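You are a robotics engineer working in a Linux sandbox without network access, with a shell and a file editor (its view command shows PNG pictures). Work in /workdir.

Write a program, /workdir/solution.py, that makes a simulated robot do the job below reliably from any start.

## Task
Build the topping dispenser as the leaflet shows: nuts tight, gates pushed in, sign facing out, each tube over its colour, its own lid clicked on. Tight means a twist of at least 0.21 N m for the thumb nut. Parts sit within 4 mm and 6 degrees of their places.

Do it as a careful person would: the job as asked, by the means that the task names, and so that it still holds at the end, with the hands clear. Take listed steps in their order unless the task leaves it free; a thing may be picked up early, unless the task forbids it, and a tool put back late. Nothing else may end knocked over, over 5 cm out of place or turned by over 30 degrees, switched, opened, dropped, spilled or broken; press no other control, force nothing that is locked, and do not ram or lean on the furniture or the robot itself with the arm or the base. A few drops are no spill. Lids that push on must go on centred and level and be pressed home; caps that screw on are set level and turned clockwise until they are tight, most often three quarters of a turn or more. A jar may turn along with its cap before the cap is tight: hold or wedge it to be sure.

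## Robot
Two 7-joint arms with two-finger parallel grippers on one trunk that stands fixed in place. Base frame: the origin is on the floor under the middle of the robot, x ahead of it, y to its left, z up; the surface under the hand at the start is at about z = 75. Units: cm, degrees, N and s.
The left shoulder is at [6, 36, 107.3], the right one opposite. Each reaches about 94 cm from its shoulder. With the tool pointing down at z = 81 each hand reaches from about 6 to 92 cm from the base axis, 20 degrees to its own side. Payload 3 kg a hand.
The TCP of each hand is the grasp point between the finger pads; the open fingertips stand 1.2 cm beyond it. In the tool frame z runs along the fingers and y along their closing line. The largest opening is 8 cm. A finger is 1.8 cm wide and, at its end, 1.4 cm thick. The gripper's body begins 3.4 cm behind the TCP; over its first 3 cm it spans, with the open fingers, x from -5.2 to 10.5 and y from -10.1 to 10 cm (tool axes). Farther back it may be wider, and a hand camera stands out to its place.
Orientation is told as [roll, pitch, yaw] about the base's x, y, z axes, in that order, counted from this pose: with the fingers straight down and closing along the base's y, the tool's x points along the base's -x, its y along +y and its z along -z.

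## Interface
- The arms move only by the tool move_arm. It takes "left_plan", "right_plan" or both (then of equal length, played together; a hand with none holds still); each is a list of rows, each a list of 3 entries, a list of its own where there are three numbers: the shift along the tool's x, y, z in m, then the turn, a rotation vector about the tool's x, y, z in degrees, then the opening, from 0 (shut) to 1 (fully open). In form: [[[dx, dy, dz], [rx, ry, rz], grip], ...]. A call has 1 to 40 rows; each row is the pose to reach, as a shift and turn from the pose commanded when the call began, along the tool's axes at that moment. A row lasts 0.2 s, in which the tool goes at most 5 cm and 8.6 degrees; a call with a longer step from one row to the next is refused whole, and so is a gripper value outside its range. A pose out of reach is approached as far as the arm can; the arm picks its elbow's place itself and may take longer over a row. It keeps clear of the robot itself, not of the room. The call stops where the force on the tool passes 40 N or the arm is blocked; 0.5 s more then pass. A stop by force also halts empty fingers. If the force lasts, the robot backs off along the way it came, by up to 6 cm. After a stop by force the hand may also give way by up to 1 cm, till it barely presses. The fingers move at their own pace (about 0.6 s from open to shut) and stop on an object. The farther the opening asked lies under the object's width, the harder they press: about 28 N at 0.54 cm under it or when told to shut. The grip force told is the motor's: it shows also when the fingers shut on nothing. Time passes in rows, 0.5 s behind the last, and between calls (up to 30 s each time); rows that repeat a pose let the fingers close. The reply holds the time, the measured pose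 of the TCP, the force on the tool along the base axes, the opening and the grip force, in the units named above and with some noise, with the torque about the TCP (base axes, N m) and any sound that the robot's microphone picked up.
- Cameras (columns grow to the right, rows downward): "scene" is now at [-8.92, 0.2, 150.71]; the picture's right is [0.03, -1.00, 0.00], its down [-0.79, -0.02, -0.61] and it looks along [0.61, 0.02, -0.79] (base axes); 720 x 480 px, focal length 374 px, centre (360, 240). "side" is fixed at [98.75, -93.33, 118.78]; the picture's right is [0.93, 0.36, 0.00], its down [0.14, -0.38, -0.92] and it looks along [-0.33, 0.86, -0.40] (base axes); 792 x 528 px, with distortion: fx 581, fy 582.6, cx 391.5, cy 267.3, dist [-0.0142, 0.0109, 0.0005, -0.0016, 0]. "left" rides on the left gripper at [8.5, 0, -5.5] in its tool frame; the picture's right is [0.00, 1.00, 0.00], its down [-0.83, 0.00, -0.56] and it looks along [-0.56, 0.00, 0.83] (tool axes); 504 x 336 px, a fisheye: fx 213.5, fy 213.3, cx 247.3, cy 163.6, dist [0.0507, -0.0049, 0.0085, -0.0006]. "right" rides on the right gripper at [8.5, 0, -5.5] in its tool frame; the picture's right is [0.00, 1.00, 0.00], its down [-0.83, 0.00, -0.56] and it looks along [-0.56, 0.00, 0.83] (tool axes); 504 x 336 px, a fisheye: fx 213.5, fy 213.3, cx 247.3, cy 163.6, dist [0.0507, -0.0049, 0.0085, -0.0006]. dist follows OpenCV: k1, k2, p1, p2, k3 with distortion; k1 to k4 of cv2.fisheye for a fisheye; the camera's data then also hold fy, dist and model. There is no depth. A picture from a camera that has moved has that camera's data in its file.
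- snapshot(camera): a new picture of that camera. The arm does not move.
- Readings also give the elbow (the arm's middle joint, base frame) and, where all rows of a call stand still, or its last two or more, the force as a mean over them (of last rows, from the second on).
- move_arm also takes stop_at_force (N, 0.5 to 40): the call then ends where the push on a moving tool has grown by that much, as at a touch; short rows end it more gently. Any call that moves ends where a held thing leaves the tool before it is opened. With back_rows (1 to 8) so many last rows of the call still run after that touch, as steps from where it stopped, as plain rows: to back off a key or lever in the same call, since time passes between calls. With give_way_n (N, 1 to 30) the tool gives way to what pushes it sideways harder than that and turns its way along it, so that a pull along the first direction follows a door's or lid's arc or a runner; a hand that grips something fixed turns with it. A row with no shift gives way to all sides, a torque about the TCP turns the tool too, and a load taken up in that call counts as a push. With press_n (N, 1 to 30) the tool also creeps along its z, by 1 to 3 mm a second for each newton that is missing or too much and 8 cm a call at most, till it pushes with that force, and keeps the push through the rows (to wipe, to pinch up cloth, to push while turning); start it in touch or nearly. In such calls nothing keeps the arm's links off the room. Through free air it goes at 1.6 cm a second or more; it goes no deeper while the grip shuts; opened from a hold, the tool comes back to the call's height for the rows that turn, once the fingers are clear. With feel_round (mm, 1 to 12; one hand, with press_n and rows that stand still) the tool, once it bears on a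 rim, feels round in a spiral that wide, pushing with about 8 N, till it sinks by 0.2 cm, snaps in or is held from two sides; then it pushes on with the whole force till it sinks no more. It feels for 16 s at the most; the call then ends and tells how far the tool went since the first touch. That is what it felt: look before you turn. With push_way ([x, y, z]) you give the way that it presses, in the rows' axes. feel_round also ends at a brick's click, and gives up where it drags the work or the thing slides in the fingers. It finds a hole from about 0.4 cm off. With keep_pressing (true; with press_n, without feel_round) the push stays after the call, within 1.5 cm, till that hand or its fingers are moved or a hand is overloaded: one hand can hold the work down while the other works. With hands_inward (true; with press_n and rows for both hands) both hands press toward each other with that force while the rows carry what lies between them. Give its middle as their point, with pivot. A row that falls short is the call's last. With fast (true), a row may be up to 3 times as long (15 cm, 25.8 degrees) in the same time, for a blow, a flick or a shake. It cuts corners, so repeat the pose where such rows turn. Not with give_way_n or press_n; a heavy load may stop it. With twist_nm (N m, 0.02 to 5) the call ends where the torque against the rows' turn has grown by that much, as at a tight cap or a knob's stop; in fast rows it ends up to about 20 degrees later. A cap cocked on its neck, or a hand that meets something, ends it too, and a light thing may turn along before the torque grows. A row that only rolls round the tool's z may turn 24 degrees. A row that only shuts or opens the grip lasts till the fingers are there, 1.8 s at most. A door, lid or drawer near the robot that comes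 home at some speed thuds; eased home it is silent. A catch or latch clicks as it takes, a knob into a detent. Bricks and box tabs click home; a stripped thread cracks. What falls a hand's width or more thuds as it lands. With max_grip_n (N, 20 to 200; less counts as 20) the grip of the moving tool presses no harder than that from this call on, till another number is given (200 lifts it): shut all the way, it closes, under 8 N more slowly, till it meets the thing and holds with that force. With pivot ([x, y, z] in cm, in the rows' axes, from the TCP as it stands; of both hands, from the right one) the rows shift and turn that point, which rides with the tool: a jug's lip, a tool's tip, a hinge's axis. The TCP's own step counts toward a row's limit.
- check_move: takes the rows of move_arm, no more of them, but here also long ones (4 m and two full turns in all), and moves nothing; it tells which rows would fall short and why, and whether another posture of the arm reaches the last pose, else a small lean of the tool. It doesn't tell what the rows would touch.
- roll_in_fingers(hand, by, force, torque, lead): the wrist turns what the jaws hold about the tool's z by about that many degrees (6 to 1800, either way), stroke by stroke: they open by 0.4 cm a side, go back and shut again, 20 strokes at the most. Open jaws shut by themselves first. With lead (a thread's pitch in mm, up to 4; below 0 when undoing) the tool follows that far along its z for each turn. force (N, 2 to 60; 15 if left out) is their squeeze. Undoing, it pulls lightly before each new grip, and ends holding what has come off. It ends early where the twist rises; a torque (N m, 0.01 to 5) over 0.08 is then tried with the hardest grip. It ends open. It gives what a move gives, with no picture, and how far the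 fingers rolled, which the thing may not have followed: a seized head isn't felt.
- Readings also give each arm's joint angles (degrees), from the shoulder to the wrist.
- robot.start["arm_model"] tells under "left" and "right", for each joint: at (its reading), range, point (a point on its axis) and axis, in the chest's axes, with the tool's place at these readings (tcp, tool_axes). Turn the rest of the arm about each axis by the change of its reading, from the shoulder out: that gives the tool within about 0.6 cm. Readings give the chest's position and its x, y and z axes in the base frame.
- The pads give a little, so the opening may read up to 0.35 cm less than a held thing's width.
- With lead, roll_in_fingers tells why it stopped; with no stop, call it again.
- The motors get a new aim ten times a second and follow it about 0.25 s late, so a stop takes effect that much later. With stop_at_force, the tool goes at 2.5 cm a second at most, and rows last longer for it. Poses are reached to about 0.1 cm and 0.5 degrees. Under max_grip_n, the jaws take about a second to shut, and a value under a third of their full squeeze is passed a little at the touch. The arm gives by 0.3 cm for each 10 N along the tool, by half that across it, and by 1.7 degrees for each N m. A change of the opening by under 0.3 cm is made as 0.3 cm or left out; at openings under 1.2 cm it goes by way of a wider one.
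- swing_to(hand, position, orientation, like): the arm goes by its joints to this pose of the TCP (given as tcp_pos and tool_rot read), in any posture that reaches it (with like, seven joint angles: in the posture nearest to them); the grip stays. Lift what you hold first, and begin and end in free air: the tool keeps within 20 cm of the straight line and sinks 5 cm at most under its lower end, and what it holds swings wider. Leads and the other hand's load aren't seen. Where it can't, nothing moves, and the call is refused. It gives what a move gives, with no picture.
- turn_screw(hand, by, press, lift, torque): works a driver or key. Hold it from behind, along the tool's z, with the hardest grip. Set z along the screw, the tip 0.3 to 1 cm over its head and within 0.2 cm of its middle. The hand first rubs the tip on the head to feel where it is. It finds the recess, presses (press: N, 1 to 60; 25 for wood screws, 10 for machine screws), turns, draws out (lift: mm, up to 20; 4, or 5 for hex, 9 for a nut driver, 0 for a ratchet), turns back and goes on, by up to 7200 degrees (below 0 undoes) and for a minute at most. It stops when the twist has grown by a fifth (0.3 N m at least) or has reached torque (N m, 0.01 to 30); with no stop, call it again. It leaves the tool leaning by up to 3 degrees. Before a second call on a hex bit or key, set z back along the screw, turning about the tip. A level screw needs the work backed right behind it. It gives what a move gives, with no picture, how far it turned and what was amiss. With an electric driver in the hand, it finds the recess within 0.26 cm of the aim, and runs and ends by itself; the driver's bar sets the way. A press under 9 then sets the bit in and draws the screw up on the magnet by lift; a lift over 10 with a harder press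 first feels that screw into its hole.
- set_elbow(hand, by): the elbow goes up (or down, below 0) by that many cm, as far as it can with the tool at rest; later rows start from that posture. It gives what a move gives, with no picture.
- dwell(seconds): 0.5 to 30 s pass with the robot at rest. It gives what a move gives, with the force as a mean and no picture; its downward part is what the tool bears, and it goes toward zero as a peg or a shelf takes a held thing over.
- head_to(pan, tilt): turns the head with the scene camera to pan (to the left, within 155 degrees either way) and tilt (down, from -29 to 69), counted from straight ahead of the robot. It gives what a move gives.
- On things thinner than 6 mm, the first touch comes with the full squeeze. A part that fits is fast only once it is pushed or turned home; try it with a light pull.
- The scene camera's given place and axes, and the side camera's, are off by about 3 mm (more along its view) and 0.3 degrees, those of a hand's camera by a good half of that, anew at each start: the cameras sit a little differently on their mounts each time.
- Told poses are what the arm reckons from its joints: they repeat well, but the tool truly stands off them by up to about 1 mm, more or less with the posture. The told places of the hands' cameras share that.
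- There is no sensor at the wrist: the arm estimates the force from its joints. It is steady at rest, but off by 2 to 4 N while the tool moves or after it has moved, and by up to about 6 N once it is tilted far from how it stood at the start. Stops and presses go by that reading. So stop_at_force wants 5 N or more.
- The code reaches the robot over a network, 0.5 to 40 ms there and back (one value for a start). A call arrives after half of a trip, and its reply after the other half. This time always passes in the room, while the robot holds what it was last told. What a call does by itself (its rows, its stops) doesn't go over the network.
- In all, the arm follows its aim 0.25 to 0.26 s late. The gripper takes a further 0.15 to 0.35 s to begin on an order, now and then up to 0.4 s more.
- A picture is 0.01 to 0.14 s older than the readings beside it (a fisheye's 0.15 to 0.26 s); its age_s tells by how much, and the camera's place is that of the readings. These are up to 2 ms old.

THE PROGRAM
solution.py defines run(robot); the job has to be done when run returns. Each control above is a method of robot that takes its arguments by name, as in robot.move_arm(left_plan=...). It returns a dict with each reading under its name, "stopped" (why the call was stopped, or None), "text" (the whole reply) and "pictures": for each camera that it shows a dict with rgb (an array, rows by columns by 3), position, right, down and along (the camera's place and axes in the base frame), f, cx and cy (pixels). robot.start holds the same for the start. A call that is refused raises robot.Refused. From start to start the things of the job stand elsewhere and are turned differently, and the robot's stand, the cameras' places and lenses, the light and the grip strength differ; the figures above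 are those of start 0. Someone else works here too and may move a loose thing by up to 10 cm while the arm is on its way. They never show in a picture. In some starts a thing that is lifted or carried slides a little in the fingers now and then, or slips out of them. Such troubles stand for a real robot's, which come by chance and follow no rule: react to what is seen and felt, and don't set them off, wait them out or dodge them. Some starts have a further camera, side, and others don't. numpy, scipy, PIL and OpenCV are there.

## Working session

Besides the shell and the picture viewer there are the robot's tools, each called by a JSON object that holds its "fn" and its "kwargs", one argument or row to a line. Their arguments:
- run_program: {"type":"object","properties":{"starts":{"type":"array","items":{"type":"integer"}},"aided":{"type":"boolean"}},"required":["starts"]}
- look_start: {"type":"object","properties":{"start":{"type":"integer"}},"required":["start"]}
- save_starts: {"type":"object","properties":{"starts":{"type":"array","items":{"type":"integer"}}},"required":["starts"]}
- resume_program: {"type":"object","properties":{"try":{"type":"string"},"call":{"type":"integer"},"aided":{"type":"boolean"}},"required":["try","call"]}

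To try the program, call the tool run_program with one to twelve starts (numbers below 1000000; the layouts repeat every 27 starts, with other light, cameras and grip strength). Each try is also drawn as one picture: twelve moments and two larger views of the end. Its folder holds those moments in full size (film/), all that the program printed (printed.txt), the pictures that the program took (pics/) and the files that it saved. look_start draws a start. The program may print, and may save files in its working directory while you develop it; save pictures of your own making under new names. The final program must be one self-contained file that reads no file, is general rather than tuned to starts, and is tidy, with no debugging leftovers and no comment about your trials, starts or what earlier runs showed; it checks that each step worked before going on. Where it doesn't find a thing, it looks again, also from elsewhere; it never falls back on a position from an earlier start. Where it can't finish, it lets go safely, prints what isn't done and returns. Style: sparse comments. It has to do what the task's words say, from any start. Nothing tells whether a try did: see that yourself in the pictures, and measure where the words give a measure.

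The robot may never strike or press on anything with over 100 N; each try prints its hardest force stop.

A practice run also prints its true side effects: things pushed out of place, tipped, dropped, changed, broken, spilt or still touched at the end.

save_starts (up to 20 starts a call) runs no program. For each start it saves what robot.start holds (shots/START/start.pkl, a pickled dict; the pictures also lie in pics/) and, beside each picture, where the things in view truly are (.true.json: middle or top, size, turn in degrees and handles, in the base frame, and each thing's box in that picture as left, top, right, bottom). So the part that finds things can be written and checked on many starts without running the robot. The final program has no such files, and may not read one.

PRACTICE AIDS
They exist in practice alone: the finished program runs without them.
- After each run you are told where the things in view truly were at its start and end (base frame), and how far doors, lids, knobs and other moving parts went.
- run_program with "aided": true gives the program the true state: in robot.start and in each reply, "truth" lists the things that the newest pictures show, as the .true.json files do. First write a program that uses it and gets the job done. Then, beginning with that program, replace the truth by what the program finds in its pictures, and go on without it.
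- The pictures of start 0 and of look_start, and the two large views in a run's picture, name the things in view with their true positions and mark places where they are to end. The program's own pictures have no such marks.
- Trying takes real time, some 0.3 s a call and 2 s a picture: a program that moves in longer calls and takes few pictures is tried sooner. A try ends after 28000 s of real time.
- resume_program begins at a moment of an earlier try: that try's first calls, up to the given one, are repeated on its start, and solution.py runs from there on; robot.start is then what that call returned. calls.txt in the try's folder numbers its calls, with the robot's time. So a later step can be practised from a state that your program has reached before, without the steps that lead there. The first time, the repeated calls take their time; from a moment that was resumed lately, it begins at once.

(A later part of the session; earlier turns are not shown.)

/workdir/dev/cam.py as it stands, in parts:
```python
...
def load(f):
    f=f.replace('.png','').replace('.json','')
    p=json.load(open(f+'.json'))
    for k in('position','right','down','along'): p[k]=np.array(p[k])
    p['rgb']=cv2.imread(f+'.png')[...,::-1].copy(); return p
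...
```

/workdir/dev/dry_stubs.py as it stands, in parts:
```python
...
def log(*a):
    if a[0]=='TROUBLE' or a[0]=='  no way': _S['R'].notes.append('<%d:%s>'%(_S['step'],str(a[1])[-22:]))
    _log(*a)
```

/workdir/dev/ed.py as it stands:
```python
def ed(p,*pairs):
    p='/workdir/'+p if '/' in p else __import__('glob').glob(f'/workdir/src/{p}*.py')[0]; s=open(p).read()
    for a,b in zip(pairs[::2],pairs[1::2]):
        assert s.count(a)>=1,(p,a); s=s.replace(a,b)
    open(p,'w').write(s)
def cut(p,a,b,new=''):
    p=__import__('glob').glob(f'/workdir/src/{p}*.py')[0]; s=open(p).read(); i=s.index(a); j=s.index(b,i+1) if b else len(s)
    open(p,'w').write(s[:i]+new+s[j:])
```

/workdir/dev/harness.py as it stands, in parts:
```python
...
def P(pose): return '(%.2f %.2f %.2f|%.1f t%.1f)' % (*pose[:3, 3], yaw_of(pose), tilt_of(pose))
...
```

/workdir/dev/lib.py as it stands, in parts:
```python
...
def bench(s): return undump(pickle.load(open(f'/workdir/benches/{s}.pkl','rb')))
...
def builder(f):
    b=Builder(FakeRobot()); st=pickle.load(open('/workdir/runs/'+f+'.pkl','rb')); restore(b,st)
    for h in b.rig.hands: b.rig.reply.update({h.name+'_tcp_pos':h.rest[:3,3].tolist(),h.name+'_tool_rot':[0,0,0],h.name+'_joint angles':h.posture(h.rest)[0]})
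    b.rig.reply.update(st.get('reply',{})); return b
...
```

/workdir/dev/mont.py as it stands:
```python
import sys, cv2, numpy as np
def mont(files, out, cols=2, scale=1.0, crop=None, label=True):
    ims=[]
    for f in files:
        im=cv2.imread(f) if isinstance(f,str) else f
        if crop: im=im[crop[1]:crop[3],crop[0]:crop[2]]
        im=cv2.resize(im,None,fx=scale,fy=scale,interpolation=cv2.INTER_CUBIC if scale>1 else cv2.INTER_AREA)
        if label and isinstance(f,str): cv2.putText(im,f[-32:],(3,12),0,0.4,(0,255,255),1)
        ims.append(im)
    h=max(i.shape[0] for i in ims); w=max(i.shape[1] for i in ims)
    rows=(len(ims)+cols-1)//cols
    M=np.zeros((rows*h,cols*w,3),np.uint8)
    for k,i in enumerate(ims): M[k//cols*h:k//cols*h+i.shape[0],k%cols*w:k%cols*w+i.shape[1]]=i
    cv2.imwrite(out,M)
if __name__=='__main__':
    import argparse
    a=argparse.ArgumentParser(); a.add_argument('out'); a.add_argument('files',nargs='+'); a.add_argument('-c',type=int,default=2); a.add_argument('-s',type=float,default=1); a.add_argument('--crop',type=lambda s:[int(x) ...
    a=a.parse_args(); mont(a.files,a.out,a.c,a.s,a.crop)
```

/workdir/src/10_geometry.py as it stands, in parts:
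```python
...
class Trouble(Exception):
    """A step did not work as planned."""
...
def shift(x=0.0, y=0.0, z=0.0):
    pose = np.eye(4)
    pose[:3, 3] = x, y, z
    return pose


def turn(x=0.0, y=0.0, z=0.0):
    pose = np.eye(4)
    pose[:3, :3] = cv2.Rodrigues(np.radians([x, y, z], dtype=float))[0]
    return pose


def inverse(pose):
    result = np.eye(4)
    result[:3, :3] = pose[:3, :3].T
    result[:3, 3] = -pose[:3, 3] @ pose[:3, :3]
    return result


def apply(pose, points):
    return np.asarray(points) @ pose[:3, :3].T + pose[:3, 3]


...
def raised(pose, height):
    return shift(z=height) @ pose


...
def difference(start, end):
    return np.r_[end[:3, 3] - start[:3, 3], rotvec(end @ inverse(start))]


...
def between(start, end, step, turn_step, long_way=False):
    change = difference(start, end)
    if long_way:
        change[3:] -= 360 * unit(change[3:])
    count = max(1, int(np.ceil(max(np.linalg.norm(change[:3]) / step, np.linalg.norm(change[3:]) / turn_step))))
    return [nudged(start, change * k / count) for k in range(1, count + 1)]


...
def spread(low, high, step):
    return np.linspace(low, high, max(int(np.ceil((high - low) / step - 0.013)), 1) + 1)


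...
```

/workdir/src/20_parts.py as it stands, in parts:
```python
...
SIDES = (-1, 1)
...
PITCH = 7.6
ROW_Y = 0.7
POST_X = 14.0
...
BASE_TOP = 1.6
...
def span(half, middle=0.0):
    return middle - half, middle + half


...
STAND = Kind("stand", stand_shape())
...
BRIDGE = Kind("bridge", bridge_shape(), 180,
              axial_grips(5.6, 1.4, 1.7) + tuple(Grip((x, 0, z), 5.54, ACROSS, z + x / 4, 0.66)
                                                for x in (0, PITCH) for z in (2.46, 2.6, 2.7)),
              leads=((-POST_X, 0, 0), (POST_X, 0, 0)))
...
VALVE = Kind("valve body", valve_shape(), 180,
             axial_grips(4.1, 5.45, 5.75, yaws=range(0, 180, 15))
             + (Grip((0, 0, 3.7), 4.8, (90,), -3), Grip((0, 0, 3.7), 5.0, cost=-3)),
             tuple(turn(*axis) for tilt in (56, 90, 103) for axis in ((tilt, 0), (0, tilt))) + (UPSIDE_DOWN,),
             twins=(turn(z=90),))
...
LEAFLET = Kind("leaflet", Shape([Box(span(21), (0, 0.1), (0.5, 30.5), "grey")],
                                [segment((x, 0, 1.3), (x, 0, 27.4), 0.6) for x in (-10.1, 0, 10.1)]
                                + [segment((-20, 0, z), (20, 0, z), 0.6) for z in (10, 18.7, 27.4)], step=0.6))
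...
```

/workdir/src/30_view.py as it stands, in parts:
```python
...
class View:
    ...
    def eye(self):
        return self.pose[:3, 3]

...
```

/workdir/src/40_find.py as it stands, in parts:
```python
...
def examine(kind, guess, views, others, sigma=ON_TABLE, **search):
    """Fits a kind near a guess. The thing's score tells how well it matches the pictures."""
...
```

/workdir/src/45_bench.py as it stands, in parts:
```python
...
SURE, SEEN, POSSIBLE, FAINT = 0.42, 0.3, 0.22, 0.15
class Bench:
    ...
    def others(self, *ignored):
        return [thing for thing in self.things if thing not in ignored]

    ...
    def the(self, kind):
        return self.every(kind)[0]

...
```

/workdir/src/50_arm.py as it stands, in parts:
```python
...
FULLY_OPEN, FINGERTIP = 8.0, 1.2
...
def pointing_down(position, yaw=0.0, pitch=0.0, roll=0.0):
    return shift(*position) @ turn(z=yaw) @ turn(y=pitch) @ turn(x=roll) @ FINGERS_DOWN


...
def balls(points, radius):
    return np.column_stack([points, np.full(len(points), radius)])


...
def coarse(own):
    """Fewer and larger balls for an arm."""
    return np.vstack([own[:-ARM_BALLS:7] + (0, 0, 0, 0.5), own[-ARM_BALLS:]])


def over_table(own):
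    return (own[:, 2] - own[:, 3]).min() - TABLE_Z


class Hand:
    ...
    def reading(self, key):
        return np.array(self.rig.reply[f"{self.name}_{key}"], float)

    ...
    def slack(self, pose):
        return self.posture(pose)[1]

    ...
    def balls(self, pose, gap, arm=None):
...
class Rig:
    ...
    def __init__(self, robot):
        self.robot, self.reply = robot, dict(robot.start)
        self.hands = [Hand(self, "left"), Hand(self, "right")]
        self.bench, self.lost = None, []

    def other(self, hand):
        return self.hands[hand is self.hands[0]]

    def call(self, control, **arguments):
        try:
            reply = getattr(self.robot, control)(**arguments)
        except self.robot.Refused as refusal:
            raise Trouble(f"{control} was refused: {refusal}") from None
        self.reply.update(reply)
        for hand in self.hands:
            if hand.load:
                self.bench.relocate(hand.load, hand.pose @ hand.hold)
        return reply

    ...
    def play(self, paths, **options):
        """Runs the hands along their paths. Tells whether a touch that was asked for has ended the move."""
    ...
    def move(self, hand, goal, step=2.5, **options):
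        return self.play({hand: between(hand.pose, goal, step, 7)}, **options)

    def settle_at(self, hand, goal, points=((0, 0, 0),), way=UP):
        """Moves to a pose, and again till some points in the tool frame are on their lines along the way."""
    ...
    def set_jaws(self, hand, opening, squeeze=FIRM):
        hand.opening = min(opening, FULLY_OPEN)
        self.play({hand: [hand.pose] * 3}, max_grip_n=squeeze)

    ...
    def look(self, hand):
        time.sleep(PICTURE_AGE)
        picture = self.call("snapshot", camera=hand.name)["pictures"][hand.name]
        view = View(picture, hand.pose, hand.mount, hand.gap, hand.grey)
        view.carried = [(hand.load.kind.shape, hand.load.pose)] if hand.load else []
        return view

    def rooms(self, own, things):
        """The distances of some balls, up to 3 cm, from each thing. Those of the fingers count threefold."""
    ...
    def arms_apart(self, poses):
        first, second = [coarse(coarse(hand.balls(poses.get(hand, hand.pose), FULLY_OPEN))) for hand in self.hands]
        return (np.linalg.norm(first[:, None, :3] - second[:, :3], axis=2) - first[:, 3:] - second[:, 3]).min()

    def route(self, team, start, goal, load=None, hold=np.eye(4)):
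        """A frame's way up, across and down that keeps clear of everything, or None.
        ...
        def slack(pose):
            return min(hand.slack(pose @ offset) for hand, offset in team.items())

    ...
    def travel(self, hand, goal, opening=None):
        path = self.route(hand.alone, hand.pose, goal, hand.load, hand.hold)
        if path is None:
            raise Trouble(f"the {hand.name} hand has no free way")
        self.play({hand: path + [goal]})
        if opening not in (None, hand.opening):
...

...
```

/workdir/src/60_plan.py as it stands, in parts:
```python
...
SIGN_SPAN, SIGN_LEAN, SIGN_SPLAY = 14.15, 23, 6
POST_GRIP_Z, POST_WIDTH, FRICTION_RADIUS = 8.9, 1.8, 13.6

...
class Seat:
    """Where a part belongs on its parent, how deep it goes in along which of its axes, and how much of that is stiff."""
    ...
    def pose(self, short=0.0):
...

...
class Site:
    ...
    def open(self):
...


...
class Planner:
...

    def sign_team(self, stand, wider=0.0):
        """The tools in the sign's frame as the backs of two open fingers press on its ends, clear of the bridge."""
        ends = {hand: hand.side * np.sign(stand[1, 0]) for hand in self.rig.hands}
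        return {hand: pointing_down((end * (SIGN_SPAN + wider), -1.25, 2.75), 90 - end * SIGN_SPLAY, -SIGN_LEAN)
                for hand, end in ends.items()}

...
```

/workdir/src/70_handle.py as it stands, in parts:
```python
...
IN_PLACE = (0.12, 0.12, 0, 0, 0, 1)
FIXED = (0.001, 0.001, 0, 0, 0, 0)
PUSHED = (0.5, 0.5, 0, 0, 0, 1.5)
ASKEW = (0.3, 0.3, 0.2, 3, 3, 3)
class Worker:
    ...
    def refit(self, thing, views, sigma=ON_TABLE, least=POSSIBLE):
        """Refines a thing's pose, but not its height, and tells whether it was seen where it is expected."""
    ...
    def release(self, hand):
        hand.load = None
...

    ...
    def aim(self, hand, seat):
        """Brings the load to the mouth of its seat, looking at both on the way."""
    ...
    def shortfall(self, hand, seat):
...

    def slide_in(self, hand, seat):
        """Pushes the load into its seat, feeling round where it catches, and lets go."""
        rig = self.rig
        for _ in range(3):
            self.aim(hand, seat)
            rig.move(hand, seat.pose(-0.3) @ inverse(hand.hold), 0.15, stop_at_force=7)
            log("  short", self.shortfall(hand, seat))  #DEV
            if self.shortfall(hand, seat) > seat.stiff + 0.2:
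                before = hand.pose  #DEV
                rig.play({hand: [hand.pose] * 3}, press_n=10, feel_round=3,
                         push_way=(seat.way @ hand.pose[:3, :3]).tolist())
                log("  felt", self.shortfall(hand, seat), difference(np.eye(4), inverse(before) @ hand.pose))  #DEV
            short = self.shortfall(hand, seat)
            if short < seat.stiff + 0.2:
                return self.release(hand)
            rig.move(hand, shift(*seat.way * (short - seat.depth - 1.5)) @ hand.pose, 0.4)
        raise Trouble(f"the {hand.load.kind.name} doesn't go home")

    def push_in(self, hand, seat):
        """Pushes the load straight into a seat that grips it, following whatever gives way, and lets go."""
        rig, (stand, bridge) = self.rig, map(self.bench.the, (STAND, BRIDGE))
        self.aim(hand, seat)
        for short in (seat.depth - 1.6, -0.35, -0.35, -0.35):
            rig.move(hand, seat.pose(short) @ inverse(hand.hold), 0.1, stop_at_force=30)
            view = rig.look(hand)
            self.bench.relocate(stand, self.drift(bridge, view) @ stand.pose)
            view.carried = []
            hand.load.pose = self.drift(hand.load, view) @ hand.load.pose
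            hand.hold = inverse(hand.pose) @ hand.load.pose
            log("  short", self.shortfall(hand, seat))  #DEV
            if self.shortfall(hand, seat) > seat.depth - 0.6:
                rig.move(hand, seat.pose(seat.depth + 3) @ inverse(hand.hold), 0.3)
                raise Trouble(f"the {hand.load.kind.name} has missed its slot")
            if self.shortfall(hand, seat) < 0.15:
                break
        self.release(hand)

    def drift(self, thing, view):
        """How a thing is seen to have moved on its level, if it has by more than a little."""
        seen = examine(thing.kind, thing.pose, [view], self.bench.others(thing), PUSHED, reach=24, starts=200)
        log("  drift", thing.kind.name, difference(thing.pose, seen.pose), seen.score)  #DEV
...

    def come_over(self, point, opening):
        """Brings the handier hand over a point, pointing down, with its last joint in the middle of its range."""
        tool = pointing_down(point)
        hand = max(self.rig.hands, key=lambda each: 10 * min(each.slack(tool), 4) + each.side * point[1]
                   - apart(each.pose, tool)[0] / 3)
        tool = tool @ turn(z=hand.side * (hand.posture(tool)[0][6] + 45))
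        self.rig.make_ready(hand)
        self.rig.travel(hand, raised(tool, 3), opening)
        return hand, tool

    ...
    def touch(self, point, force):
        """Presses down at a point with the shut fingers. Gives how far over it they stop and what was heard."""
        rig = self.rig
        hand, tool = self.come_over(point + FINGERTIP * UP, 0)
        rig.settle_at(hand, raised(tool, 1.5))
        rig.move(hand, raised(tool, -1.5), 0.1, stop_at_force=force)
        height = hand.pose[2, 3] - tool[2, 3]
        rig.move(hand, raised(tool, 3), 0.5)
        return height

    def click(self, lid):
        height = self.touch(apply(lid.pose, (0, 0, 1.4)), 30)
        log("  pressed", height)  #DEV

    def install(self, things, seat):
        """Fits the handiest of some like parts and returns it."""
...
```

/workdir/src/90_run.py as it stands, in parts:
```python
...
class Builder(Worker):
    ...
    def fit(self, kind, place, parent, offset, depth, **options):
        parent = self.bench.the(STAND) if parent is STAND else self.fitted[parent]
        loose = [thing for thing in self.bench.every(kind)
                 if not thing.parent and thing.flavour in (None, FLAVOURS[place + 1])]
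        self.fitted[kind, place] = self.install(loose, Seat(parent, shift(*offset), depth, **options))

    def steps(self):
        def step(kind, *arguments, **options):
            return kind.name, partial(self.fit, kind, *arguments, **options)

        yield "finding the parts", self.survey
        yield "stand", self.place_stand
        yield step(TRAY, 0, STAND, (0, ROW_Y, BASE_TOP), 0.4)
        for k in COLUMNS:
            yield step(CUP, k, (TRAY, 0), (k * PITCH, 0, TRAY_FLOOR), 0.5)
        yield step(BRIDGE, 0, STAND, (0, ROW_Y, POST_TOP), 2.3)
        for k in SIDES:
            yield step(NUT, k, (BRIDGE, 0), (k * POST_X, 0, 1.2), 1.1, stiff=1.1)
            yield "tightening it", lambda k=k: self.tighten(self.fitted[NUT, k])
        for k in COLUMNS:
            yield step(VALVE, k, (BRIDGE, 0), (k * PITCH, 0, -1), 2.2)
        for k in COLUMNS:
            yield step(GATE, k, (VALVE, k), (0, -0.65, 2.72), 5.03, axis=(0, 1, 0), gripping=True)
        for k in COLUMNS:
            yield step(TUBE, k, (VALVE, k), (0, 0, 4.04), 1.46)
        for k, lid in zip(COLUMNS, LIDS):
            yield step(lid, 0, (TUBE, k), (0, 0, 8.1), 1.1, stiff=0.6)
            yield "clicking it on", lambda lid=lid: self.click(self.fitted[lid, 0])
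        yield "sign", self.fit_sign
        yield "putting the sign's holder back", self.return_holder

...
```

```bash
cd /workdir && sed -n 1,125p src/10_geometry.py; cat dev/dry.py dev/dry_stubs.py dev/dryall.sh dev/rt.py | cut -c1-260
```

```text
"""Builds the topping dispenser in the leaflet's order. Lengths in cm, angles in degrees."""
import contextlib
import copy
import itertools
import time
from dataclasses import dataclass
from functools import cached_property, lru_cache, partial

import cv2
import numpy as np
from scipy.spatial.transform import Rotation

TABLE_Z = 75.0
UP = np.array([0.0, 0.0, 1.0])


class Trouble(Exception):
    """A step did not work as planned."""


# ---------------------------------------------------------------- poses and solids

def shift(x=0.0, y=0.0, z=0.0):
    pose = np.eye(4)
    pose[:3, 3] = x, y, z
    return pose


def turn(x=0.0, y=0.0, z=0.0):
    pose = np.eye(4)
    pose[:3, :3] = cv2.Rodrigues(np.radians([x, y, z], dtype=float))[0]
    return pose


def inverse(pose):
    result = np.eye(4)
    result[:3, :3] = pose[:3, :3].T
    result[:3, 3] = -pose[:3, 3] @ pose[:3, :3]
    return result


def apply(pose, points):
    return np.asarray(points) @ pose[:3, :3].T + pose[:3, 3]


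def unit(vector):
    return vector / (np.linalg.norm(vector) + 1e-12)


def raised(pose, height):
    return shift(z=height) @ pose


def rotvec(rotation):
    return Rotation.from_matrix(rotation[:3, :3]).as_rotvec(degrees=True)


def nudged(pose, change):
    """Shifts a pose and turns it about its own origin, both in base axes."""
    result = turn(*change[3:]) @ pose
    result[:3, 3] = pose[:3, 3] + change[:3]
    return result


def difference(start, end):
    return np.r_[end[:3, 3] - start[:3, 3], rotvec(end @ inverse(start))]


def apart(start, end):
    change = difference(start, end)
    return np.linalg.norm(change[:3]), np.linalg.norm(change[3:])


def between(start, end, step, turn_step, long_way=False):
    change = difference(start, end)
    if long_way:
        change[3:] -= 360 * unit(change[3:])
    count = max(1, int(np.ceil(max(np.linalg.norm(change[:3]) / step, np.linalg.norm(change[3:]) / turn_step))))
    return [nudged(start, change * k / count) for k in range(1, count + 1)]


def yaw_of(pose):
    return np.degrees(np.arctan2(pose[1, 0], pose[0, 0]))


def tilt_of(pose):
    return np.degrees(np.arccos(np.clip(pose[2, 2], -1, 1)))


def tilt_axis(pose):
    """The axis of its own about which a pose is tilted."""
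    return unit(np.cross(pose[2, :3], UP) + (1e-4, 0, 0))


def wrapped(angle, period=360):
    return (angle + period / 2) % period - period / 2


def spread(low, high, step):
    return np.linspace(low, high, max(int(np.ceil((high - low) / step - 0.013)), 1) + 1)


def midpoints(low, high, step):
    marks = spread(low, high, step)
    return (marks[1:] + marks[:-1]) / 2


def thinned(rows, count):
    return rows[np.linspace(0, len(rows) - 1, min(count, len(rows))).astype(int)]


def segment(start, end, step):
    start, end = np.asarray(start, float), np.asarray(end, float)
    length = np.linalg.norm(end - start)
    points = start + midpoints(0, length, step)[:, None] * (end - start) / length
    return np.hstack([points, np.tile((end - start) / length, (len(points), 1))])


def rectangle(x, y, z, step):
    return np.vstack([segment((x * i, y * j, z), (-x * j, y * i, z), step) for i in (-1, 1) for j in (-1, 1)])


def circle(x, y, z, radius, step):
    angle = midpoints(0, 2 * np.pi, min(step / radius, 0.5))
    cos, sin = np.cos(angle), np.sin(angle)
"""dry.py STATE|layout...: runs the planning and motion logic on a kinematic stand-in, with perfect sight."""
exec(open('/workdir/dev/lib.py').read())
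VERB='-v' in sys.argv; _S['quiet']=not VERB
class Dry(FakeRobot):
    def answer(s,**k): return dict(stopped=None,text='',**k)
    def put(s,h,pose,q):
        s.rig.reply.update({h.name+'_tcp_pos':pose[:3,3].copy(),h.name+'_tool_rot':Rotation.from_matrix((pose@FINGERS_DOWN)[:3,:3]).as_euler('xyz',True),h.name+'_joint angles':q})
    def move_arm(s,**a):
        s.calls+=1
        for h in s.rig.hands:
            rows=a.get(h.name+'_plan')
            if not rows: continue
            p0=last=h.pose; q=h.reading('joint angles')
            for d,r,g in rows:
                pose=p0@shift(*np.array(d)*100)@turn(*r); dd,da=apart(last,pose); last=pose; s.rows+=1
                assert dd<5 and da<8.6,('long row',dd,da)
                for _ in range(2):
                    tool,pts,ax=h.chain(q); J=np.vstack([np.radians(np.cross(ax,tool[:3,3]-pts)).T,ax.T]); q=q+J.T@np.linalg.solve(J@J.T+1e-4*np.eye(6),difference(tool,pose))
                s.put(h,pose,q); T=[s.rig.bench.wall]+s.rig.bench.others(h.load,*[t for t in s.rig.bench.every(SIGN) if s.rig.other(h).load is t])
                if dd>.01 or da>.1:
                    own=h.balls(pose,h.gap,(pts[3],pts[4],ax[4]*np.sign(ax[4]@(pts[4]-pts[3])))); rm=s.rig.rooms(own,T)
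                    if rm.min()<-.05 and not (g==0 and T[rm.argmin()].kind in (STAND,*LIDS) and not h.load) and T[rm.argmin()].kind is not SIGN: log('HIT',T[rm.argmin()].kind.name,rm.min(),own[(T[rm.argmin()].distance(own[:,:3])-own[:,3]).argmin(),3],h.gap,[(f
            s.rig.reply[h.name+'_finger_gap']=g*8 if g else s.width
        return s.answer()
    def set_elbow(s,hand,by):
        h=s.rig.hands[hand=='right']; s.put(h,h.pose,np.array(h.posture(h.pose)[0])); return s.answer()
    def swing_to(s,hand,**a): return s.set_elbow(hand,0)
    def roll_in_fingers(s,hand,**a): s.rig.reply[hand+'_finger_gap']=3.75; return {'stopped':'torque asked for','text':'','fingers rolled':2200}
    def dwell(s,**a): return s.answer()
Rig.call=_call; Rig.look=lambda s,h:None
Worker.refit=lambda *a,**k:True; Worker.check_hold=lambda *a,**k:None; examine=lambda kind,pose,*a,**k:Thing(kind,pose)
exec(open('/workdir/dev/dry_stubs.py').read())
def dry(name):
    R=_S['R']=Dry(); R.calls=R.rows=0; R.hits={}; t0=time.time(); _S['step']=-1
    if '/' in name: B=builder(name); first=int(name[-2:])
    else:
        B=Builder(FakeRobot()); b=B.bench=B.rig.bench=bench(name); B.planner=Planner(B.rig); first=1
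        if not b.every(SIGN): b.things.append(Thing(SIGN,b.the(HOLDER).pose@IN_HOLDER))
        sg=[t for t in truth(name) if 'sign' in t['name']][0]
        if abs(wrapped(yaw_of(b.the(HOLDER).pose)-sg['yaw']))>90: b.the(HOLDER).pose=b.the(HOLDER).pose@turn(z=180)
        b.the(SIGN).pose=b.the(HOLDER).pose@IN_HOLDER; b.the(SIGN).parent=b.the(HOLDER)
        for t in b.things:
            if t.kind in SMALL+LARGE and tilt_of(t.pose)<5: t.pose[2,3]=75+(.65 if t.pose[2,3]>75.35 else 0)
    R.rig=B.rig; B.rig.robot=R
    if '/' not in name:
        for h in B.rig.hands: R.put(h,h.rest,np.array(h.posture(h.rest)[0]))
    out='ok'; notes=R.notes=[]
    for k,(nm,step) in enumerate(B.steps()):
        if k<first or k>LAST: continue
        _S['step']=k; log('STEP',k,nm)
        try: B.persist(step)
        except Trouble as e:
            out='FAIL %d %s: %s [%s]'%(k,nm,e,' '.join(f.name for f in traceback.extract_tb(e.__traceback__)[2:]))
            if VERB: traceback.print_exc()
            pickle.dump(_state(B),open('/workdir/runs/dry/%s_%02d.pkl'%(name.split('/')[-1].split('_')[0],k),'wb'))
            break
    print(name,out,'calls',R.calls,'rows',R.rows,'%.0fs'%(time.time()-t0),' '.join(notes),' '.join('!%d:%s%.1f'%(a,b,v) for (a,b),v in R.hits.items()),flush=True); return B
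LAST=int(os.environ.get('LAST',99))
if __name__=='__main__':
    for n in sys.argv[1:]:
        if n[0]!='-': B=dry(n)
_take=Worker.take
def _t(s,thing,plan):
    def p():
        g=plan()
        if g: s.rig.robot.width=g.grip.width
        return g
    return _take(s,thing,p)
Worker.take=_t
_relay=Worker.relay
def _r(s,thing,plan): s.rig.robot.notes.append('relay:%d:%s'%(_S['step'],thing.kind.name.split()[-1])); return _relay(s,thing,plan)
Worker.relay=_r
Worker.look_round=lambda *a:[]
Builder.read_sign=lambda *a:None
Builder.squeeze=lambda s,team,sign:100*(15-abs(list(team.values())[0][0,3]))
_dp=Builder.draw_post
def _d(s,side,course,goal):
    s.rig.robot.width=1.8; a=s.bench.the(STAND).pose; _dp(s,side,course,goal); b=s.bench.the(STAND).pose
    s.rig.robot.notes.append('%s%.0f/%.0f'%(course.__name__[0],np.linalg.norm(post_of(a,side)-post_of(b,side)),apart(a,b)[1]))
Builder.draw_post=_d
_log=log
def log(*a):
    if a[0]=='TROUBLE' or a[0]=='  no way': _S['R'].notes.append('<%d:%s>'%(_S['step'],str(a[1])[-22:]))
    _log(*a)
#!/bin/bash
cd /workdir; L=${@:-$(seq 0 26)}; echo $L | tr ' ' '\n' | xargs -P 2 -n 1 timeout 500 python dev/dry.py 2>&1 | sed 's/relay://g; s/ _t / /; s/ _r / /' | grep "^[0-9]\|Error\|src/" | sort -nu | cut -c1-260
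"""rt.py LAYOUT: explains the first failing route of a dry run."""
import sys; name=sys.argv[1]; sys.argv=sys.argv[:1]
exec(open('/workdir/dev/dry.py').read())
def explain(rig,hand,goal):
    print(hand.name,'from',P(hand.pose),np.round(hand.reading('joint angles')),'to',P(goal),np.round(hand.posture(goal)[0]),'slack %.1f %.1f'%(hand.slack(hand.pose),hand.slack(goal)))
    T=[rig.bench.wall]+rig.bench.others(hand.load)
    for hgt in (85,92,100):
      for lw in (0,1):
        a=raised(hand.pose,max(hgt-hand.pose[2,3],0)); b=raised(goal,max(hgt-goal[2,3],0))
        path=[hand.pose]+between(hand.pose,a,2.6,7)+between(a,b,3.8,7.5,lw)+between(b,goal,2.6,7)
        arms=hand.follow(path); k=max(k for k in range(1,len(path)+1) if k==1 or hand.follow(path[:k]))
        rm=np.array([rig.rooms(hand.balls(p,max(hand.gap,hand.opening),arms[i] if arms else None),T) for i,p in enumerate(path)])
        print(hgt,lw,'n',len(path),'follow ok to',k,'slack %.1f'%min(map(hand.slack,path)),'apart %.1f'%min(rig.arms_apart({hand:p}) for p in path),'room',T[rm.min(0).argmin()].kind.name,np.round(rm.min(1),1))
_tr=Rig.travel
def tr(s,h,g,*a):
    try: _tr(s,h,g,*a)
    except Trouble: explain(s,h,g); raise
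Rig.travel=tr
dry(name)
```

```bash
cd /workdir && cat > /tmp/e.py <<'EOF'
exec(open('/workdir/dev/ed.py').read())
cut('70','    def slide_in(self','    def come_over(','''    def slide_in(self, hand, seat):
        """Lowers the load into its seat, feeling round where it catches and pushing where it is tight, and lets go."""
        rig, home, mouth = self.rig, seat.stiff + 0.2, seat.depth - 0.22
        for _ in range(3):
            self.aim(hand, seat)
            rig.move(hand, seat.pose(-0.3) @ inverse(hand.hold), 0.15, stop_at_force=7)
            log("  short", self.shortfall(hand, seat))  #DEV
            if self.shortfall(hand, seat) > max(home, mouth):
                before = hand.pose  #DEV
                rig.play({hand: [hand.pose] * 3}, press_n=12, feel_round=3,
                         push_way=(seat.way @ hand.pose[:3, :3]).tolist())
                log("  felt", self.shortfall(hand, seat), difference(np.eye(4), inverse(before) @ hand.pose))  #DEV
            if home < self.shortfall(hand, seat) < mouth:
                rig.move(hand, seat.pose(-1) @ inverse(hand.hold), 0.15, stop_at_force=22)
                log("  pushed", self.shortfall(hand, seat))  #DEV
            short = self.shortfall(hand, seat)
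            if short < home:
                return self.release(hand)
            rig.move(hand, shift(*seat.way * (short - seat.depth - 1.5)) @ hand.pose, 0.4)
        raise Trouble(f"the {hand.load.kind.name} doesn't go home")

    @contextlib.contextmanager
    def backed(self, hand, seat):
        """Has the other hand back the bridge, as the stand would tip under a push from the front."""
        rig, helper = self.rig, self.rig.other(hand)
        start, end = [seat.pose(short) @ inverse(hand.hold) for short in (seat.depth + 1.5, -0.5)]
        rig.travel(hand, raised(start, 6))
        rig.set_jaws(helper, 0)
        tool = self.planner.brace(helper, [raised(start, 6), start, *between(start, end, 3.6, 5)])
        rig.travel(helper, shift(*BRACE_RUN * seat.way) @ tool)
        rig.move(helper, shift(*0.5 * seat.way) @ tool, 0.4)
        rig.move(helper, shift(*-0.3 * seat.way) @ tool, 0.06, stop_at_force=6)
        log("  braced", difference(tool, helper.pose), helper.reading("contact_force"))  #DEV
        try:
            yield
        finally:
            rig.move(helper, shift(*BRACE_RUN * seat.way) @ tool, 0.3)

    def shove(self, hand, seat):
        """Pushes the load home in short steps that each correct its line, and eases off again."""
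        commanded = hand.pose
        for short in spread(-0.5, self.shortfall(hand, seat), 0.5)[-2::-1]:
            goal = seat.pose(short) @ inverse(hand.hold)
            commanded = commanded @ inverse(hand.pose) @ goal
            if self.rig.move(hand, goal, 0.13, stop_at_force=25):
                commanded = hand.pose
                break
            log("  shove", short, difference(np.eye(4), inverse(seat.pose(short)) @ hand.load.pose)[:4], hand.reading("contact_force"), self.rig.other(hand).reading("contact_force"))  #DEV
            if hand.reading("contact_force") @ seat.way < -30:
                break
        eased = seat.pose(max(self.shortfall(hand, seat) + 0.2, -0.2)) @ inverse(hand.hold)
        self.rig.move(hand, hand.pose @ inverse(commanded) @ eased, 0.3)

    def push_in(self, hand, seat):
        """Pushes the load into a slot that grips it and lets go. Takes hold again while it is seen to stick out."""
        rig, thing = self.rig, hand.load
        with self.backed(hand, seat):
            self.aim(hand, seat)
            for _ in range(3):
                self.shove(hand, seat)
                if self.shortfall(hand, seat) > seat.depth - 1.5:
                    rig.move(hand, seat.pose(seat.depth + 1.5) @ inverse(hand.hold), 0.2)
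                    raise Trouble(f"the {thing.kind.name} has missed its slot")
                self.release(hand)
                short = self.sticking_out(thing, seat, rig.look(hand))
                if short < 0.3:
                    return
                tool = seat.pose(short) @ inverse(hand.hold)
                rig.play({hand: between(hand.pose, raised(tool, 4), 1, 5) + between(raised(tool, 4), tool, 0.5, 5)})
                rig.set_jaws(hand, 0)
                hand.load, thing.pose = thing, hand.pose @ hand.hold
            self.release(hand)

    def sticking_out(self, thing, seat, view):
        self.refit(seat.parent, [view], IN_PLACE, SURE)
        seen = max((examine(thing.kind, seat.pose(short), [view], self.bench.others(thing), IN_SLOT, reach=9, starts=30)
                    for short in np.arange(0, seat.depth, 0.5)), key=lambda each: each.score)
        log("  sticks out", difference(np.eye(4), inverse(seat.pose()) @ seen.pose), seen.score)  #DEV
        return (seat.pose() - seen.pose)[:3, 3] @ seat.way if seen.score > SEEN else 0

''')
ed('70','PUSHED = (0.5, 0.5, 0, 0, 0, 1.5)','IN_SLOT = (0.2, 0.2, 0, 0, 0, 1)',
'''        rig.move(hand, raised(tool, -1.5), 0.1, stop_at_force=force)''','''        rig.move(hand, raised(tool, -2.3), 0.1, stop_at_force=force)''',
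'''Gives how far over it they stop and what was heard.''','''Gives how far over it they stop.''',
'''        height = self.touch(apply(lid.pose, (0, 0, 1.4)), 30)
        log("  pressed", height)  #DEV
''','''        for force in (28, 37):
            height = self.touch(apply(lid.pose, (0, 0, 1.4)), force)
            log("  pressed", height, self.rig.heard)  #DEV
            if "snap" in self.rig.heard:
                break
        if height > (0.35 if "snap" in self.rig.heard else 0.15):
            raise Trouble(f"the {lid.kind.name} doesn't click on")
''')
ed('90','(0, 0, 8.1), 1.1, stiff=0.6)','(0, 0, 8.4), 0.8, stiff=0.15)',
'''        self.fitted[kind, place] = self.install(''','''        self.rig.heard = ""
        self.fitted[kind, place] = self.install(''')
ed('50','self.bench, self.lost = None, []','self.bench, self.lost, self.heard = None, [], ""',
'''        self.reply.update(reply)
''','''        self.reply.update(reply)
        self.heard += "".join(line for line in reply["text"].splitlines() if line.startswith("heard"))
''',
'''        first, second = [coarse(coarse(hand.balls(poses.get(hand, hand.pose), FULLY_OPEN))) for hand in self.hands]
        return (np.linalg.norm(first[:, None, :3] - second[:, :3], axis=2) - first[:, 3:] - second[:, 3]).min()
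''','''        return clearance(*[coarse(hand.balls(poses.get(hand, hand.pose), hand.opening)) for hand in self.hands])
''',
'''def over_table(own):''','''def clearance(first, second):
    return (cdist(first[:, :3], second[:, :3]) - first[:, 3:] - second[:, 3]).min()


def over_table(own):''')
ed('10','from scipy.spatial.transform','from scipy.spatial.distance import cdist\nfrom scipy.spatial.transform')
ed('60','''    def sign_team(self''','''    def brace(self, hand, push):
        """Where a hand's shut fingers touch the back of the bridge, clear of the other hand's poses in a push."""
        rig, bridge = self.rig, self.bench.the(BRIDGE).pose
        pusher = np.vstack([coarse(rig.other(hand).balls(tool, 5)) for tool in push])
        middle, options = apply(inverse(bridge), push[-1][:3, 3])[0], []
        for offset, heading, lean, spin in itertools.product((0, -3.8, 3.8, -7, 7), range(30, 151, 30), (25, 40, 55, 70),
                                                             range(0, 360, 45)):
            tool = pointing_down((0, 0, 0), heading, lean) @ turn(z=spin)
            corners = apply(tool, list(itertools.product(span(0.9), span(1.35), [FINGERTIP])))
            tool = shift(*(middle + offset, 2.8, 0.6) - corners[corners[:, 1].argmin()]) @ tool
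            tools = [bridge @ shift(y=back) @ tool for back in (0, 0.7, BRACE_RUN)]
            if min(map(hand.slack, tools[::2])) > 1:
                own = np.vstack([coarse(hand.balls(each, 0)) for each in tools[1:]])
                room = min(clearance(own, pusher), over_table(own),
                           *rig.rooms(own, [self.bench.wall, *self.bench.others(self.bench.the(BRIDGE))]))
                if room > 0.2:
                    options.append(((offset / 5) ** 2 + 4 / min(room, 2) + lean / 50, tools))
        for _, (tool, near, start) in sorted(options, key=lambda option: option[0])[:25]:
            if rig.rooms(hand.balls(near, 0), self.bench.things).min() > 0.9 and rig.route(hand.alone, hand.pose, start):
                log("  brace", len(options), _, hand.name, P(inverse(bridge) @ tool), tool[:3, 2], clearance(hand.balls(near, 0), pusher))  #DEV
                return tool
        raise Trouble("the other hand can't back the bridge")

    def sign_team(self''','POST_GRIP_Z, POST_WIDTH,','BRACE_RUN = 2.5\nPOST_GRIP_Z, POST_WIDTH,')
open('/workdir/dev/dry_stubs.py','a').write('Worker.sticking_out=lambda *a:0\n')
EOF
python /tmp/e.py && LAST=16 timeout 500 python dev/dry.py 026_start20/state_14 -v | grep -v shove | cut -c1-200
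```

```text
STEP 14 slide gate
 take slide gate (69.78 40.59 75.00|-133.8 t0.0) left Grip(centre=(0, -3.4, 2.0), width=2.8, yaws=(90, 270), cost=1.5, play=1.6) lean 0 2.46
  gripped 2.80 0.1 [-0.4  0.3 -1.3] [ 0.  0.  0.  0.  0. -0.]
TROUBLE the other hand can't back the bridge
 take slide gate (83.00 34.07 75.00|165.0 t0.0) left Grip(centre=(0, -3.4, 2.0), width=2.8, yaws=(90, 270), cost=1.5, play=1.6) lean 0 2.62
  gripped 2.80 0.1 [-0.4  0.3 -1.3] [0. 0. 0. 0. 0. 0.]
TROUBLE the other hand can't back the bridge
 take slide gate (81.41 23.23 75.00|0.0 t0.0) left Grip(centre=(0, -3.4, 2.0), width=2.8, yaws=(90, 270), cost=1.5, play=1.6) lean 0 2.49
  gripped 2.80 0.1 [-0.4  0.3 -1.3] [0. 0. 0. 0. 0. 0.]
TROUBLE the other hand can't back the bridge
026_start20/state_14 FAIL 14 slide gate: the other hand can't back the bridge [fit install push_in __enter__ backed brace] calls 49 rows 279 9s <14: can't back the bridge> <14: can't back the bridge> Traceback (most recent call last):
  File "/workdir/dev/dry.py", line 51, in dry
    try: B.persist(step)
         ~~~~~~~~~^^^^^^
  File "/workdir/src/90_run.py", line 202, in persist
    return step()
  File "/workdir/src/90_run.py", line 168, in fit
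    self.fitted[kind, place] = self.install(loose, Seat(parent, shift(*offset), depth, **options))
                               ~~~~~~~~~~~~^^^^^^^^^^^^^^^^^^^^^^^^^^^^^^^^^^^^^^^^^^^^^^^^^^^^^^^
  File "/workdir/src/70_handle.py", line 363, in install
    (self.push_in if seat.gripping else self.slide_in)(hand, seat)
    ~~~~~~~~~~~~~~~~~~~~~~~~~~~~~~~~~~~~~~~~~~~~~~~~~~^^^^^^^^^^^^
  File "/workdir/src/70_handle.py", line 270, in push_in
    with self.backed(hand, seat):
         ~~~~~~~~~~~^^^^^^^^^^^^
    return next(self.gen)
  File "/workdir/src/70_handle.py", line 242, in backed
    tool = self.planner.brace(helper, [raised(start, 6), start, *between(start, end, 3.6, 5)])
  File "/workdir/src/60_plan.py", line 226, in brace
    raise Trouble("the other hand can't back the bridge")
Trouble: the other hand can't back the bridge
```

```bash
cd /workdir && cat > /tmp/a.py <<'EOF'
exec(open('/workdir/dev/lib.py').read())
import collections
B=builder(sys.argv[1]); rig=B.rig; b=B.bench; bridge=b.the(BRIDGE).pose
print(P(b.the(STAND).pose),P(b.the(LEAFLET).pose))
T=[b.wall,*b.others(b.the(BRIDGE))]
for k in (-1,0,1):
  seat=Seat(B.fitted[VALVE,k],shift(0,-.65,2.72),5.03,axis=(0,1,0))
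  for hand in rig.hands:
    cand=[]
    for offset,heading,lean,spin in itertools.product((0,-3.8,3.8,-7,7),range(-30,211,30),(10,25,40,55,70),range(0,360,45)):
        tool=pointing_down((0,0,0),heading,lean)@turn(z=spin)
        c=apply(tool,list(itertools.product(span(.9),span(1.35),[FINGERTIP])))
        tool=bridge@shift(*(7.6*k+offset,2.8,.6)-c[c[:,1].argmin()]+(0,.7,0))@tool
        if hand.slack(tool)>1:
            own=coarse(hand.balls(tool,0)); r=rig.rooms(own,T)
            cand.append((offset,heading,lean,spin,own,r.min(),T[r.argmin()].kind.name))
    print(k,hand.name,len(cand),collections.Counter(c[6] if c[5]<.2 else 'ok' for c in cand))
    for yaw,pitch in ((90,0),(90,-15),(270,0),(270,15)):
        H=pointing_down((0,-3.4,2),yaw,pitch); s,e=seat.pose(6.5)@H,seat.pose(-.5)@H
        o=rig.other(hand); push=np.vstack([coarse(o.balls(t,5)) for t in [raised(s,6),s,*between(s,e,3.6,5)]])
        res=sorted([(round(clearance(c[4],push),1),*c[:4]) for c in cand if c[5]>.2])[::-1]
        print('   ',yaw,pitch,'slack %.0f'%o.slack(e),[tuple(map(float,r)) for r in res[:3]])
EOF
python /tmp/a.py 026_start20/state_14
```

```text
(61.75 5.86 75.00|86.3 t0.0) (43.43 14.04 75.00|92.7 t30.0)
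-1 left 879 Counter({'valve body': 393, 'ok': 363, 'leaflet': 94, 'stand': 28, 'cup': 1})
    90 0 slack 13 [(1.4, -7.0, 150.0, 40.0, 225.0), (0.9, -7.0, 150.0, 40.0, 0.0), (0.3, -7.0, 150.0, 40.0, 270.0)]
    90 -15 slack 8 [(3.1, 3.8, 120.0, 40.0, 225.0), (2.7, -7.0, 150.0, 40.0, 225.0), (2.5, -3.8, 150.0, 40.0, 225.0)]
    270 0 slack 13 [(1.0, -7.0, 150.0, 40.0, 0.0), (0.3, -7.0, 150.0, 40.0, 225.0), (0.3, -7.0, 150.0, 40.0, 90.0)]
    270 15 slack 8 [(2.2, -7.0, 150.0, 40.0, 225.0), (1.0, -3.8, 150.0, 40.0, 225.0), (0.9, -7.0, 150.0, 40.0, 270.0)]
-1 right 883 Counter({'valve body': 443, 'ok': 331, 'leaflet': 79, 'stand': 25, 'cup': 3, 'sign': 2})
    90 0 slack 11 [(1.8, 7.0, 60.0, 40.0, 135.0), (1.2, 7.0, 60.0, 40.0, 315.0), (0.9, -7.0, 210.0, 70.0, 225.0)]
    90 -15 slack 6 [(3.1, -7.0, 60.0, 40.0, 135.0), (1.7, -7.0, 210.0, 70.0, 225.0), (1.4, -7.0, 60.0, 40.0, 90.0)]
    270 0 slack 11 [(-0.1, -7.0, 60.0, 40.0, 270.0), (-0.2, -7.0, 210.0, 70.0, 225.0), (-0.3, 7.0, 60.0, 40.0, 135.0)]
    270 15 slack 6 [(1.2, -7.0, 60.0, 40.0, 135.0), (1.1, -7.0, 60.0, 40.0, 270.0), (0.4, -7.0, 210.0, 70.0, 225.0)]
0 left 909 Counter({'valve body': 549, 'ok': 258, 'leaflet': 61, 'stand': 41})
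    90 0 slack 9 [(0.6, -7.0, 150.0, 40.0, 0.0), (0.3, -7.0, 150.0, 40.0, 270.0), (0.3, -7.0, 150.0, 40.0, 90.0)]
    90 -15 slack 4 [(0.7, -3.8, 120.0, 40.0, 135.0), (0.5, 7.0, 0.0, 40.0, 90.0), (0.5, -3.8, 120.0, 40.0, 225.0)]
    270 0 slack 9 [(0.6, -7.0, 150.0, 40.0, 0.0), (0.3, -7.0, 150.0, 40.0, 90.0), (0.2, -7.0, 150.0, 40.0, 225.0)]
    270 15 slack 4 [(0.7, -3.8, 120.0, 40.0, 135.0), (0.6, -3.8, 120.0, 40.0, 315.0), (0.5, 7.0, 0.0, 40.0, 90.0)]
0 right 821 Counter({'valve body': 431, 'ok': 271, 'leaflet': 100, 'stand': 19})
    90 0 slack 11 [(1.3, 3.8, 60.0, 40.0, 135.0), (1.0, 3.8, 30.0, 55.0, 135.0), (0.2, 7.0, 30.0, 40.0, 135.0)]
    90 -15 slack 9 [(3.7, 0.0, 60.0, 40.0, 135.0), (3.5, 3.8, 60.0, 40.0, 135.0), (1.9, 3.8, 30.0, 40.0, 135.0)]
    270 0 slack 12 [(0.8, 3.8, 30.0, 55.0, 135.0), (0.2, 7.0, 30.0, 40.0, 135.0), (0.1, 7.0, 30.0, 40.0, 0.0)]
    270 15 slack 9 [(0.8, 3.8, 30.0, 55.0, 135.0), (0.6, 0.0, 60.0, 40.0, 135.0), (0.5, 3.8, 30.0, 40.0, 135.0)]
1 left 907 Counter({'valve body': 526, 'ok': 303, 'stand': 30, 'leaflet': 25, 'tube': 19, 'rack': 4})
    90 0 slack 4 [(1.1, 7.0, 0.0, 55.0, 180.0), (0.4, 7.0, -30.0, 70.0, 135.0), (0.1, 7.0, -30.0, 55.0, 135.0)]
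    90 -15 slack -1 [(1.5, 7.0, 0.0, 40.0, 90.0), (1.5, 7.0, -30.0, 70.0, 135.0), (1.4, 7.0, 0.0, 55.0, 180.0)]
    270 0 slack 4 [(0.2, 7.0, 0.0, 55.0, 180.0), (-0.1, 7.0, 0.0, 40.0, 90.0), (-0.4, 7.0, 0.0, 70.0, 315.0)]
    270 15 slack -1 [(1.0, 7.0, 0.0, 40.0, 90.0), (0.8, 7.0, 0.0, 55.0, 180.0), (0.3, 7.0, 0.0, 70.0, 315.0)]
1 right 740 Counter({'valve body': 323, 'ok': 295, 'leaflet': 111, 'tube': 9, 'stand': 2})
    90 0 slack 9 [(1.1, -3.8, 30.0, 55.0, 135.0), (0.2, -3.8, 60.0, 40.0, 135.0), (0.1, -7.0, 60.0, 40.0, 135.0)]
    90 -15 slack 8 [(3.2, -3.8, 60.0, 40.0, 135.0), (3.1, -7.0, 60.0, 40.0, 135.0), (2.9, 7.0, 60.0, 25.0, 180.0)]
    270 0 slack 11 [(-0.1, 7.0, 90.0, 40.0, 0.0), (-0.3, -7.0, 60.0, 40.0, 135.0), (-0.4, 7.0, 60.0, 25.0, 180.0)]
    270 15 slack 12 [(1.5, 7.0, 60.0, 25.0, 180.0), (1.4, 7.0, 90.0, 40.0, 0.0), (1.4, -7.0, 90.0, 25.0, 135.0)]
```

```bash
cd /workdir && cat > /tmp/e.py <<'EOF'
exec(open('/workdir/dev/ed.py').read())
cut('70','    @contextlib.contextmanager','    def shove(','''    @contextlib.contextmanager
    def held_down(self, hand, seat):
        """Has the other hand hold the stand down, as it would tip under a push from the front."""
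        rig, helper = self.rig, self.rig.other(hand)
        start, end = [seat.pose(short) @ inverse(hand.hold) for short in (seat.depth + 1.5, -0.5)]
        rig.travel(hand, raised(start, 6))
        rig.set_jaws(helper, BRACE_GAP)
        tool = self.planner.brace(helper, [raised(start, 6), start, *between(start, end, 3.6, 5), raised(end, 4)])
        rig.travel(helper, raised(tool, 2))
        rig.settle_at(helper, raised(tool, 0.4))
        rig.play({helper: [raised(tool, 0.4)] * 8}, press_n=25, keep_pressing=True, push_way=(-tool[2, :3]).tolist())
        log("  braced", difference(tool, helper.pose), helper.reading("contact_force"))  #DEV
        try:
            yield
        finally:
            rig.move(helper, raised(tool, 2.5), 0.4)

''')
ed('70','self.backed(','self.held_down(')
cut('60','    def brace(','    def sign_team(','''    def brace(self, hand, push):
        """Where a hand's fingertips can bear on the dispenser, clear of the other hand's poses in a push."""
        rig, stand = self.rig, self.bench.the(STAND).pose
        pusher = np.vstack([coarse(rig.other(hand).balls(tool, 5)) for tool in push])
        middle, options = apply(inverse(stand), push[-1][:3, 3])[0], []
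        for (x, y, z, cost), side, yaw, pitch in itertools.product(BRACES, SIDES, range(0, 360, 30), range(-45, 46, 15)):
            tool = stand @ pointing_down((side * x, y, z), yaw, pitch) @ shift(0.9 * np.sign(pitch), 0, -FINGERTIP)
            if min(hand.slack(tool), hand.slack(raised(tool, 8))) > 1 and abs(side * x - middle) > 3:
                own = np.vstack([coarse(hand.balls(raised(tool, height), BRACE_GAP)) for height in (0, 3)])
                if (room := min(clearance(own, pusher), 4)) > 0.7:
                    lever = 3 * (abs(side * x - middle) > 16)
                    options.append((cost + lever + 6 / room + (pitch / 45) ** 2 + 1 / hand.slack(tool), tool))
        for _, tool in sorted(options, key=lambda option: option[0]):
            own = hand.balls(raised(tool, 0.4), BRACE_GAP)
            if (min(over_table(own), *rig.rooms(own, [self.bench.wall, *self.bench.things])) > 0.9
                    and rig.route(hand.alone, hand.pose, raised(tool, 2))):
                log("  brace", len(options), _, hand.name, P(inverse(stand) @ tool), tool[:3, 2], clearance(own, pusher))  #DEV
                return tool
        raise Trouble("the other hand can't hold the stand")

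''')
ed('60','BRACE_RUN = 2.5\n','BRACES = ((PITCH, ROW_Y, 13.9, 0), (14.3, -4.6, BASE_TOP, 0.3), (POST_X, ROW_Y, 12.4, 1.5))  # x, y, z and a cost\nBRACE_GAP = 1.5\n')
EOF
python /tmp/e.py && LAST=16 timeout 500 python dev/dry.py 026_start20/state_14 -v 2>&1| grep -v shove | cut -c1-200
```

```text
Traceback (most recent call last):
  File "/workdir/dev/dry.py", line 51, in dry
    try: B.persist(step)
         ~~~~~~~~~^^^^^^
  File "/workdir/src/90_run.py", line 202, in persist
    return step()
  File "/workdir/src/90_run.py", line 168, in fit
    self.fitted[kind, place] = self.install(loose, Seat(parent, shift(*offset), depth, **options))
                               ~~~~~~~~~~~~^^^^^^^^^^^^^^^^^^^^^^^^^^^^^^^^^^^^^^^^^^^^^^^^^^^^^^^
  File "/workdir/src/70_handle.py", line 363, in install
    (self.push_in if seat.gripping else self.slide_in)(hand, seat)
    ~~~~~~~~~~~~~~~~~~~~~~~~~~~~~~~~~~~~~~~~~~~~~~~~~~^^^^^^^^^^^^
  File "/workdir/src/70_handle.py", line 270, in push_in
    with self.held_down(hand, seat):
         ~~~~~~~~~~~~~~^^^^^^^^^^^^
  File "/workdir/src/70_handle.py", line 242, in held_down
    tool = self.planner.brace(helper, [raised(start, 6), start, *between(start, end, 3.6, 5), raised(end, 4)])
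  File "/workdir/src/60_plan.py", line 224, in brace
    raise Trouble("the other hand can't hold the stand")
Trouble: the other hand can't hold the stand
STEP 14 slide gate
 take slide gate (69.78 40.59 75.00|-133.8 t0.0) left Grip(centre=(0, -3.4, 2.0), width=2.8, yaws=(90, 270), cost=1.5, play=1.6) lean 0 2.46
  gripped 2.80 0.1 [-0.4  0.3 -1.3] [ 0.  0.  0.  0.  0. -0.]
TROUBLE the other hand can't hold the stand
 take slide gate (83.00 34.07 75.00|165.0 t0.0) left Grip(centre=(0, -3.4, 2.0), width=2.8, yaws=(90, 270), cost=1.5, play=1.6) lean 0 2.62
  gripped 2.80 0.1 [-0.4  0.3 -1.3] [0. 0. 0. 0. 0. 0.]
TROUBLE the other hand can't hold the stand
 take slide gate (81.41 23.23 75.00|0.0 t0.0) left Grip(centre=(0, -3.4, 2.0), width=2.8, yaws=(90, 270), cost=1.5, play=1.6) lean 0 2.49
  gripped 2.80 0.1 [-0.4  0.3 -1.3] [0. 0. 0. 0. 0. 0.]
TROUBLE the other hand can't hold the stand
026_start20/state_14 FAIL 14 slide gate: the other hand can't hold the stand [fit install push_in __enter__ held_down brace] calls 49 rows 279 8s <14:d can't hold the stand> <14:d can't hold the stand
```

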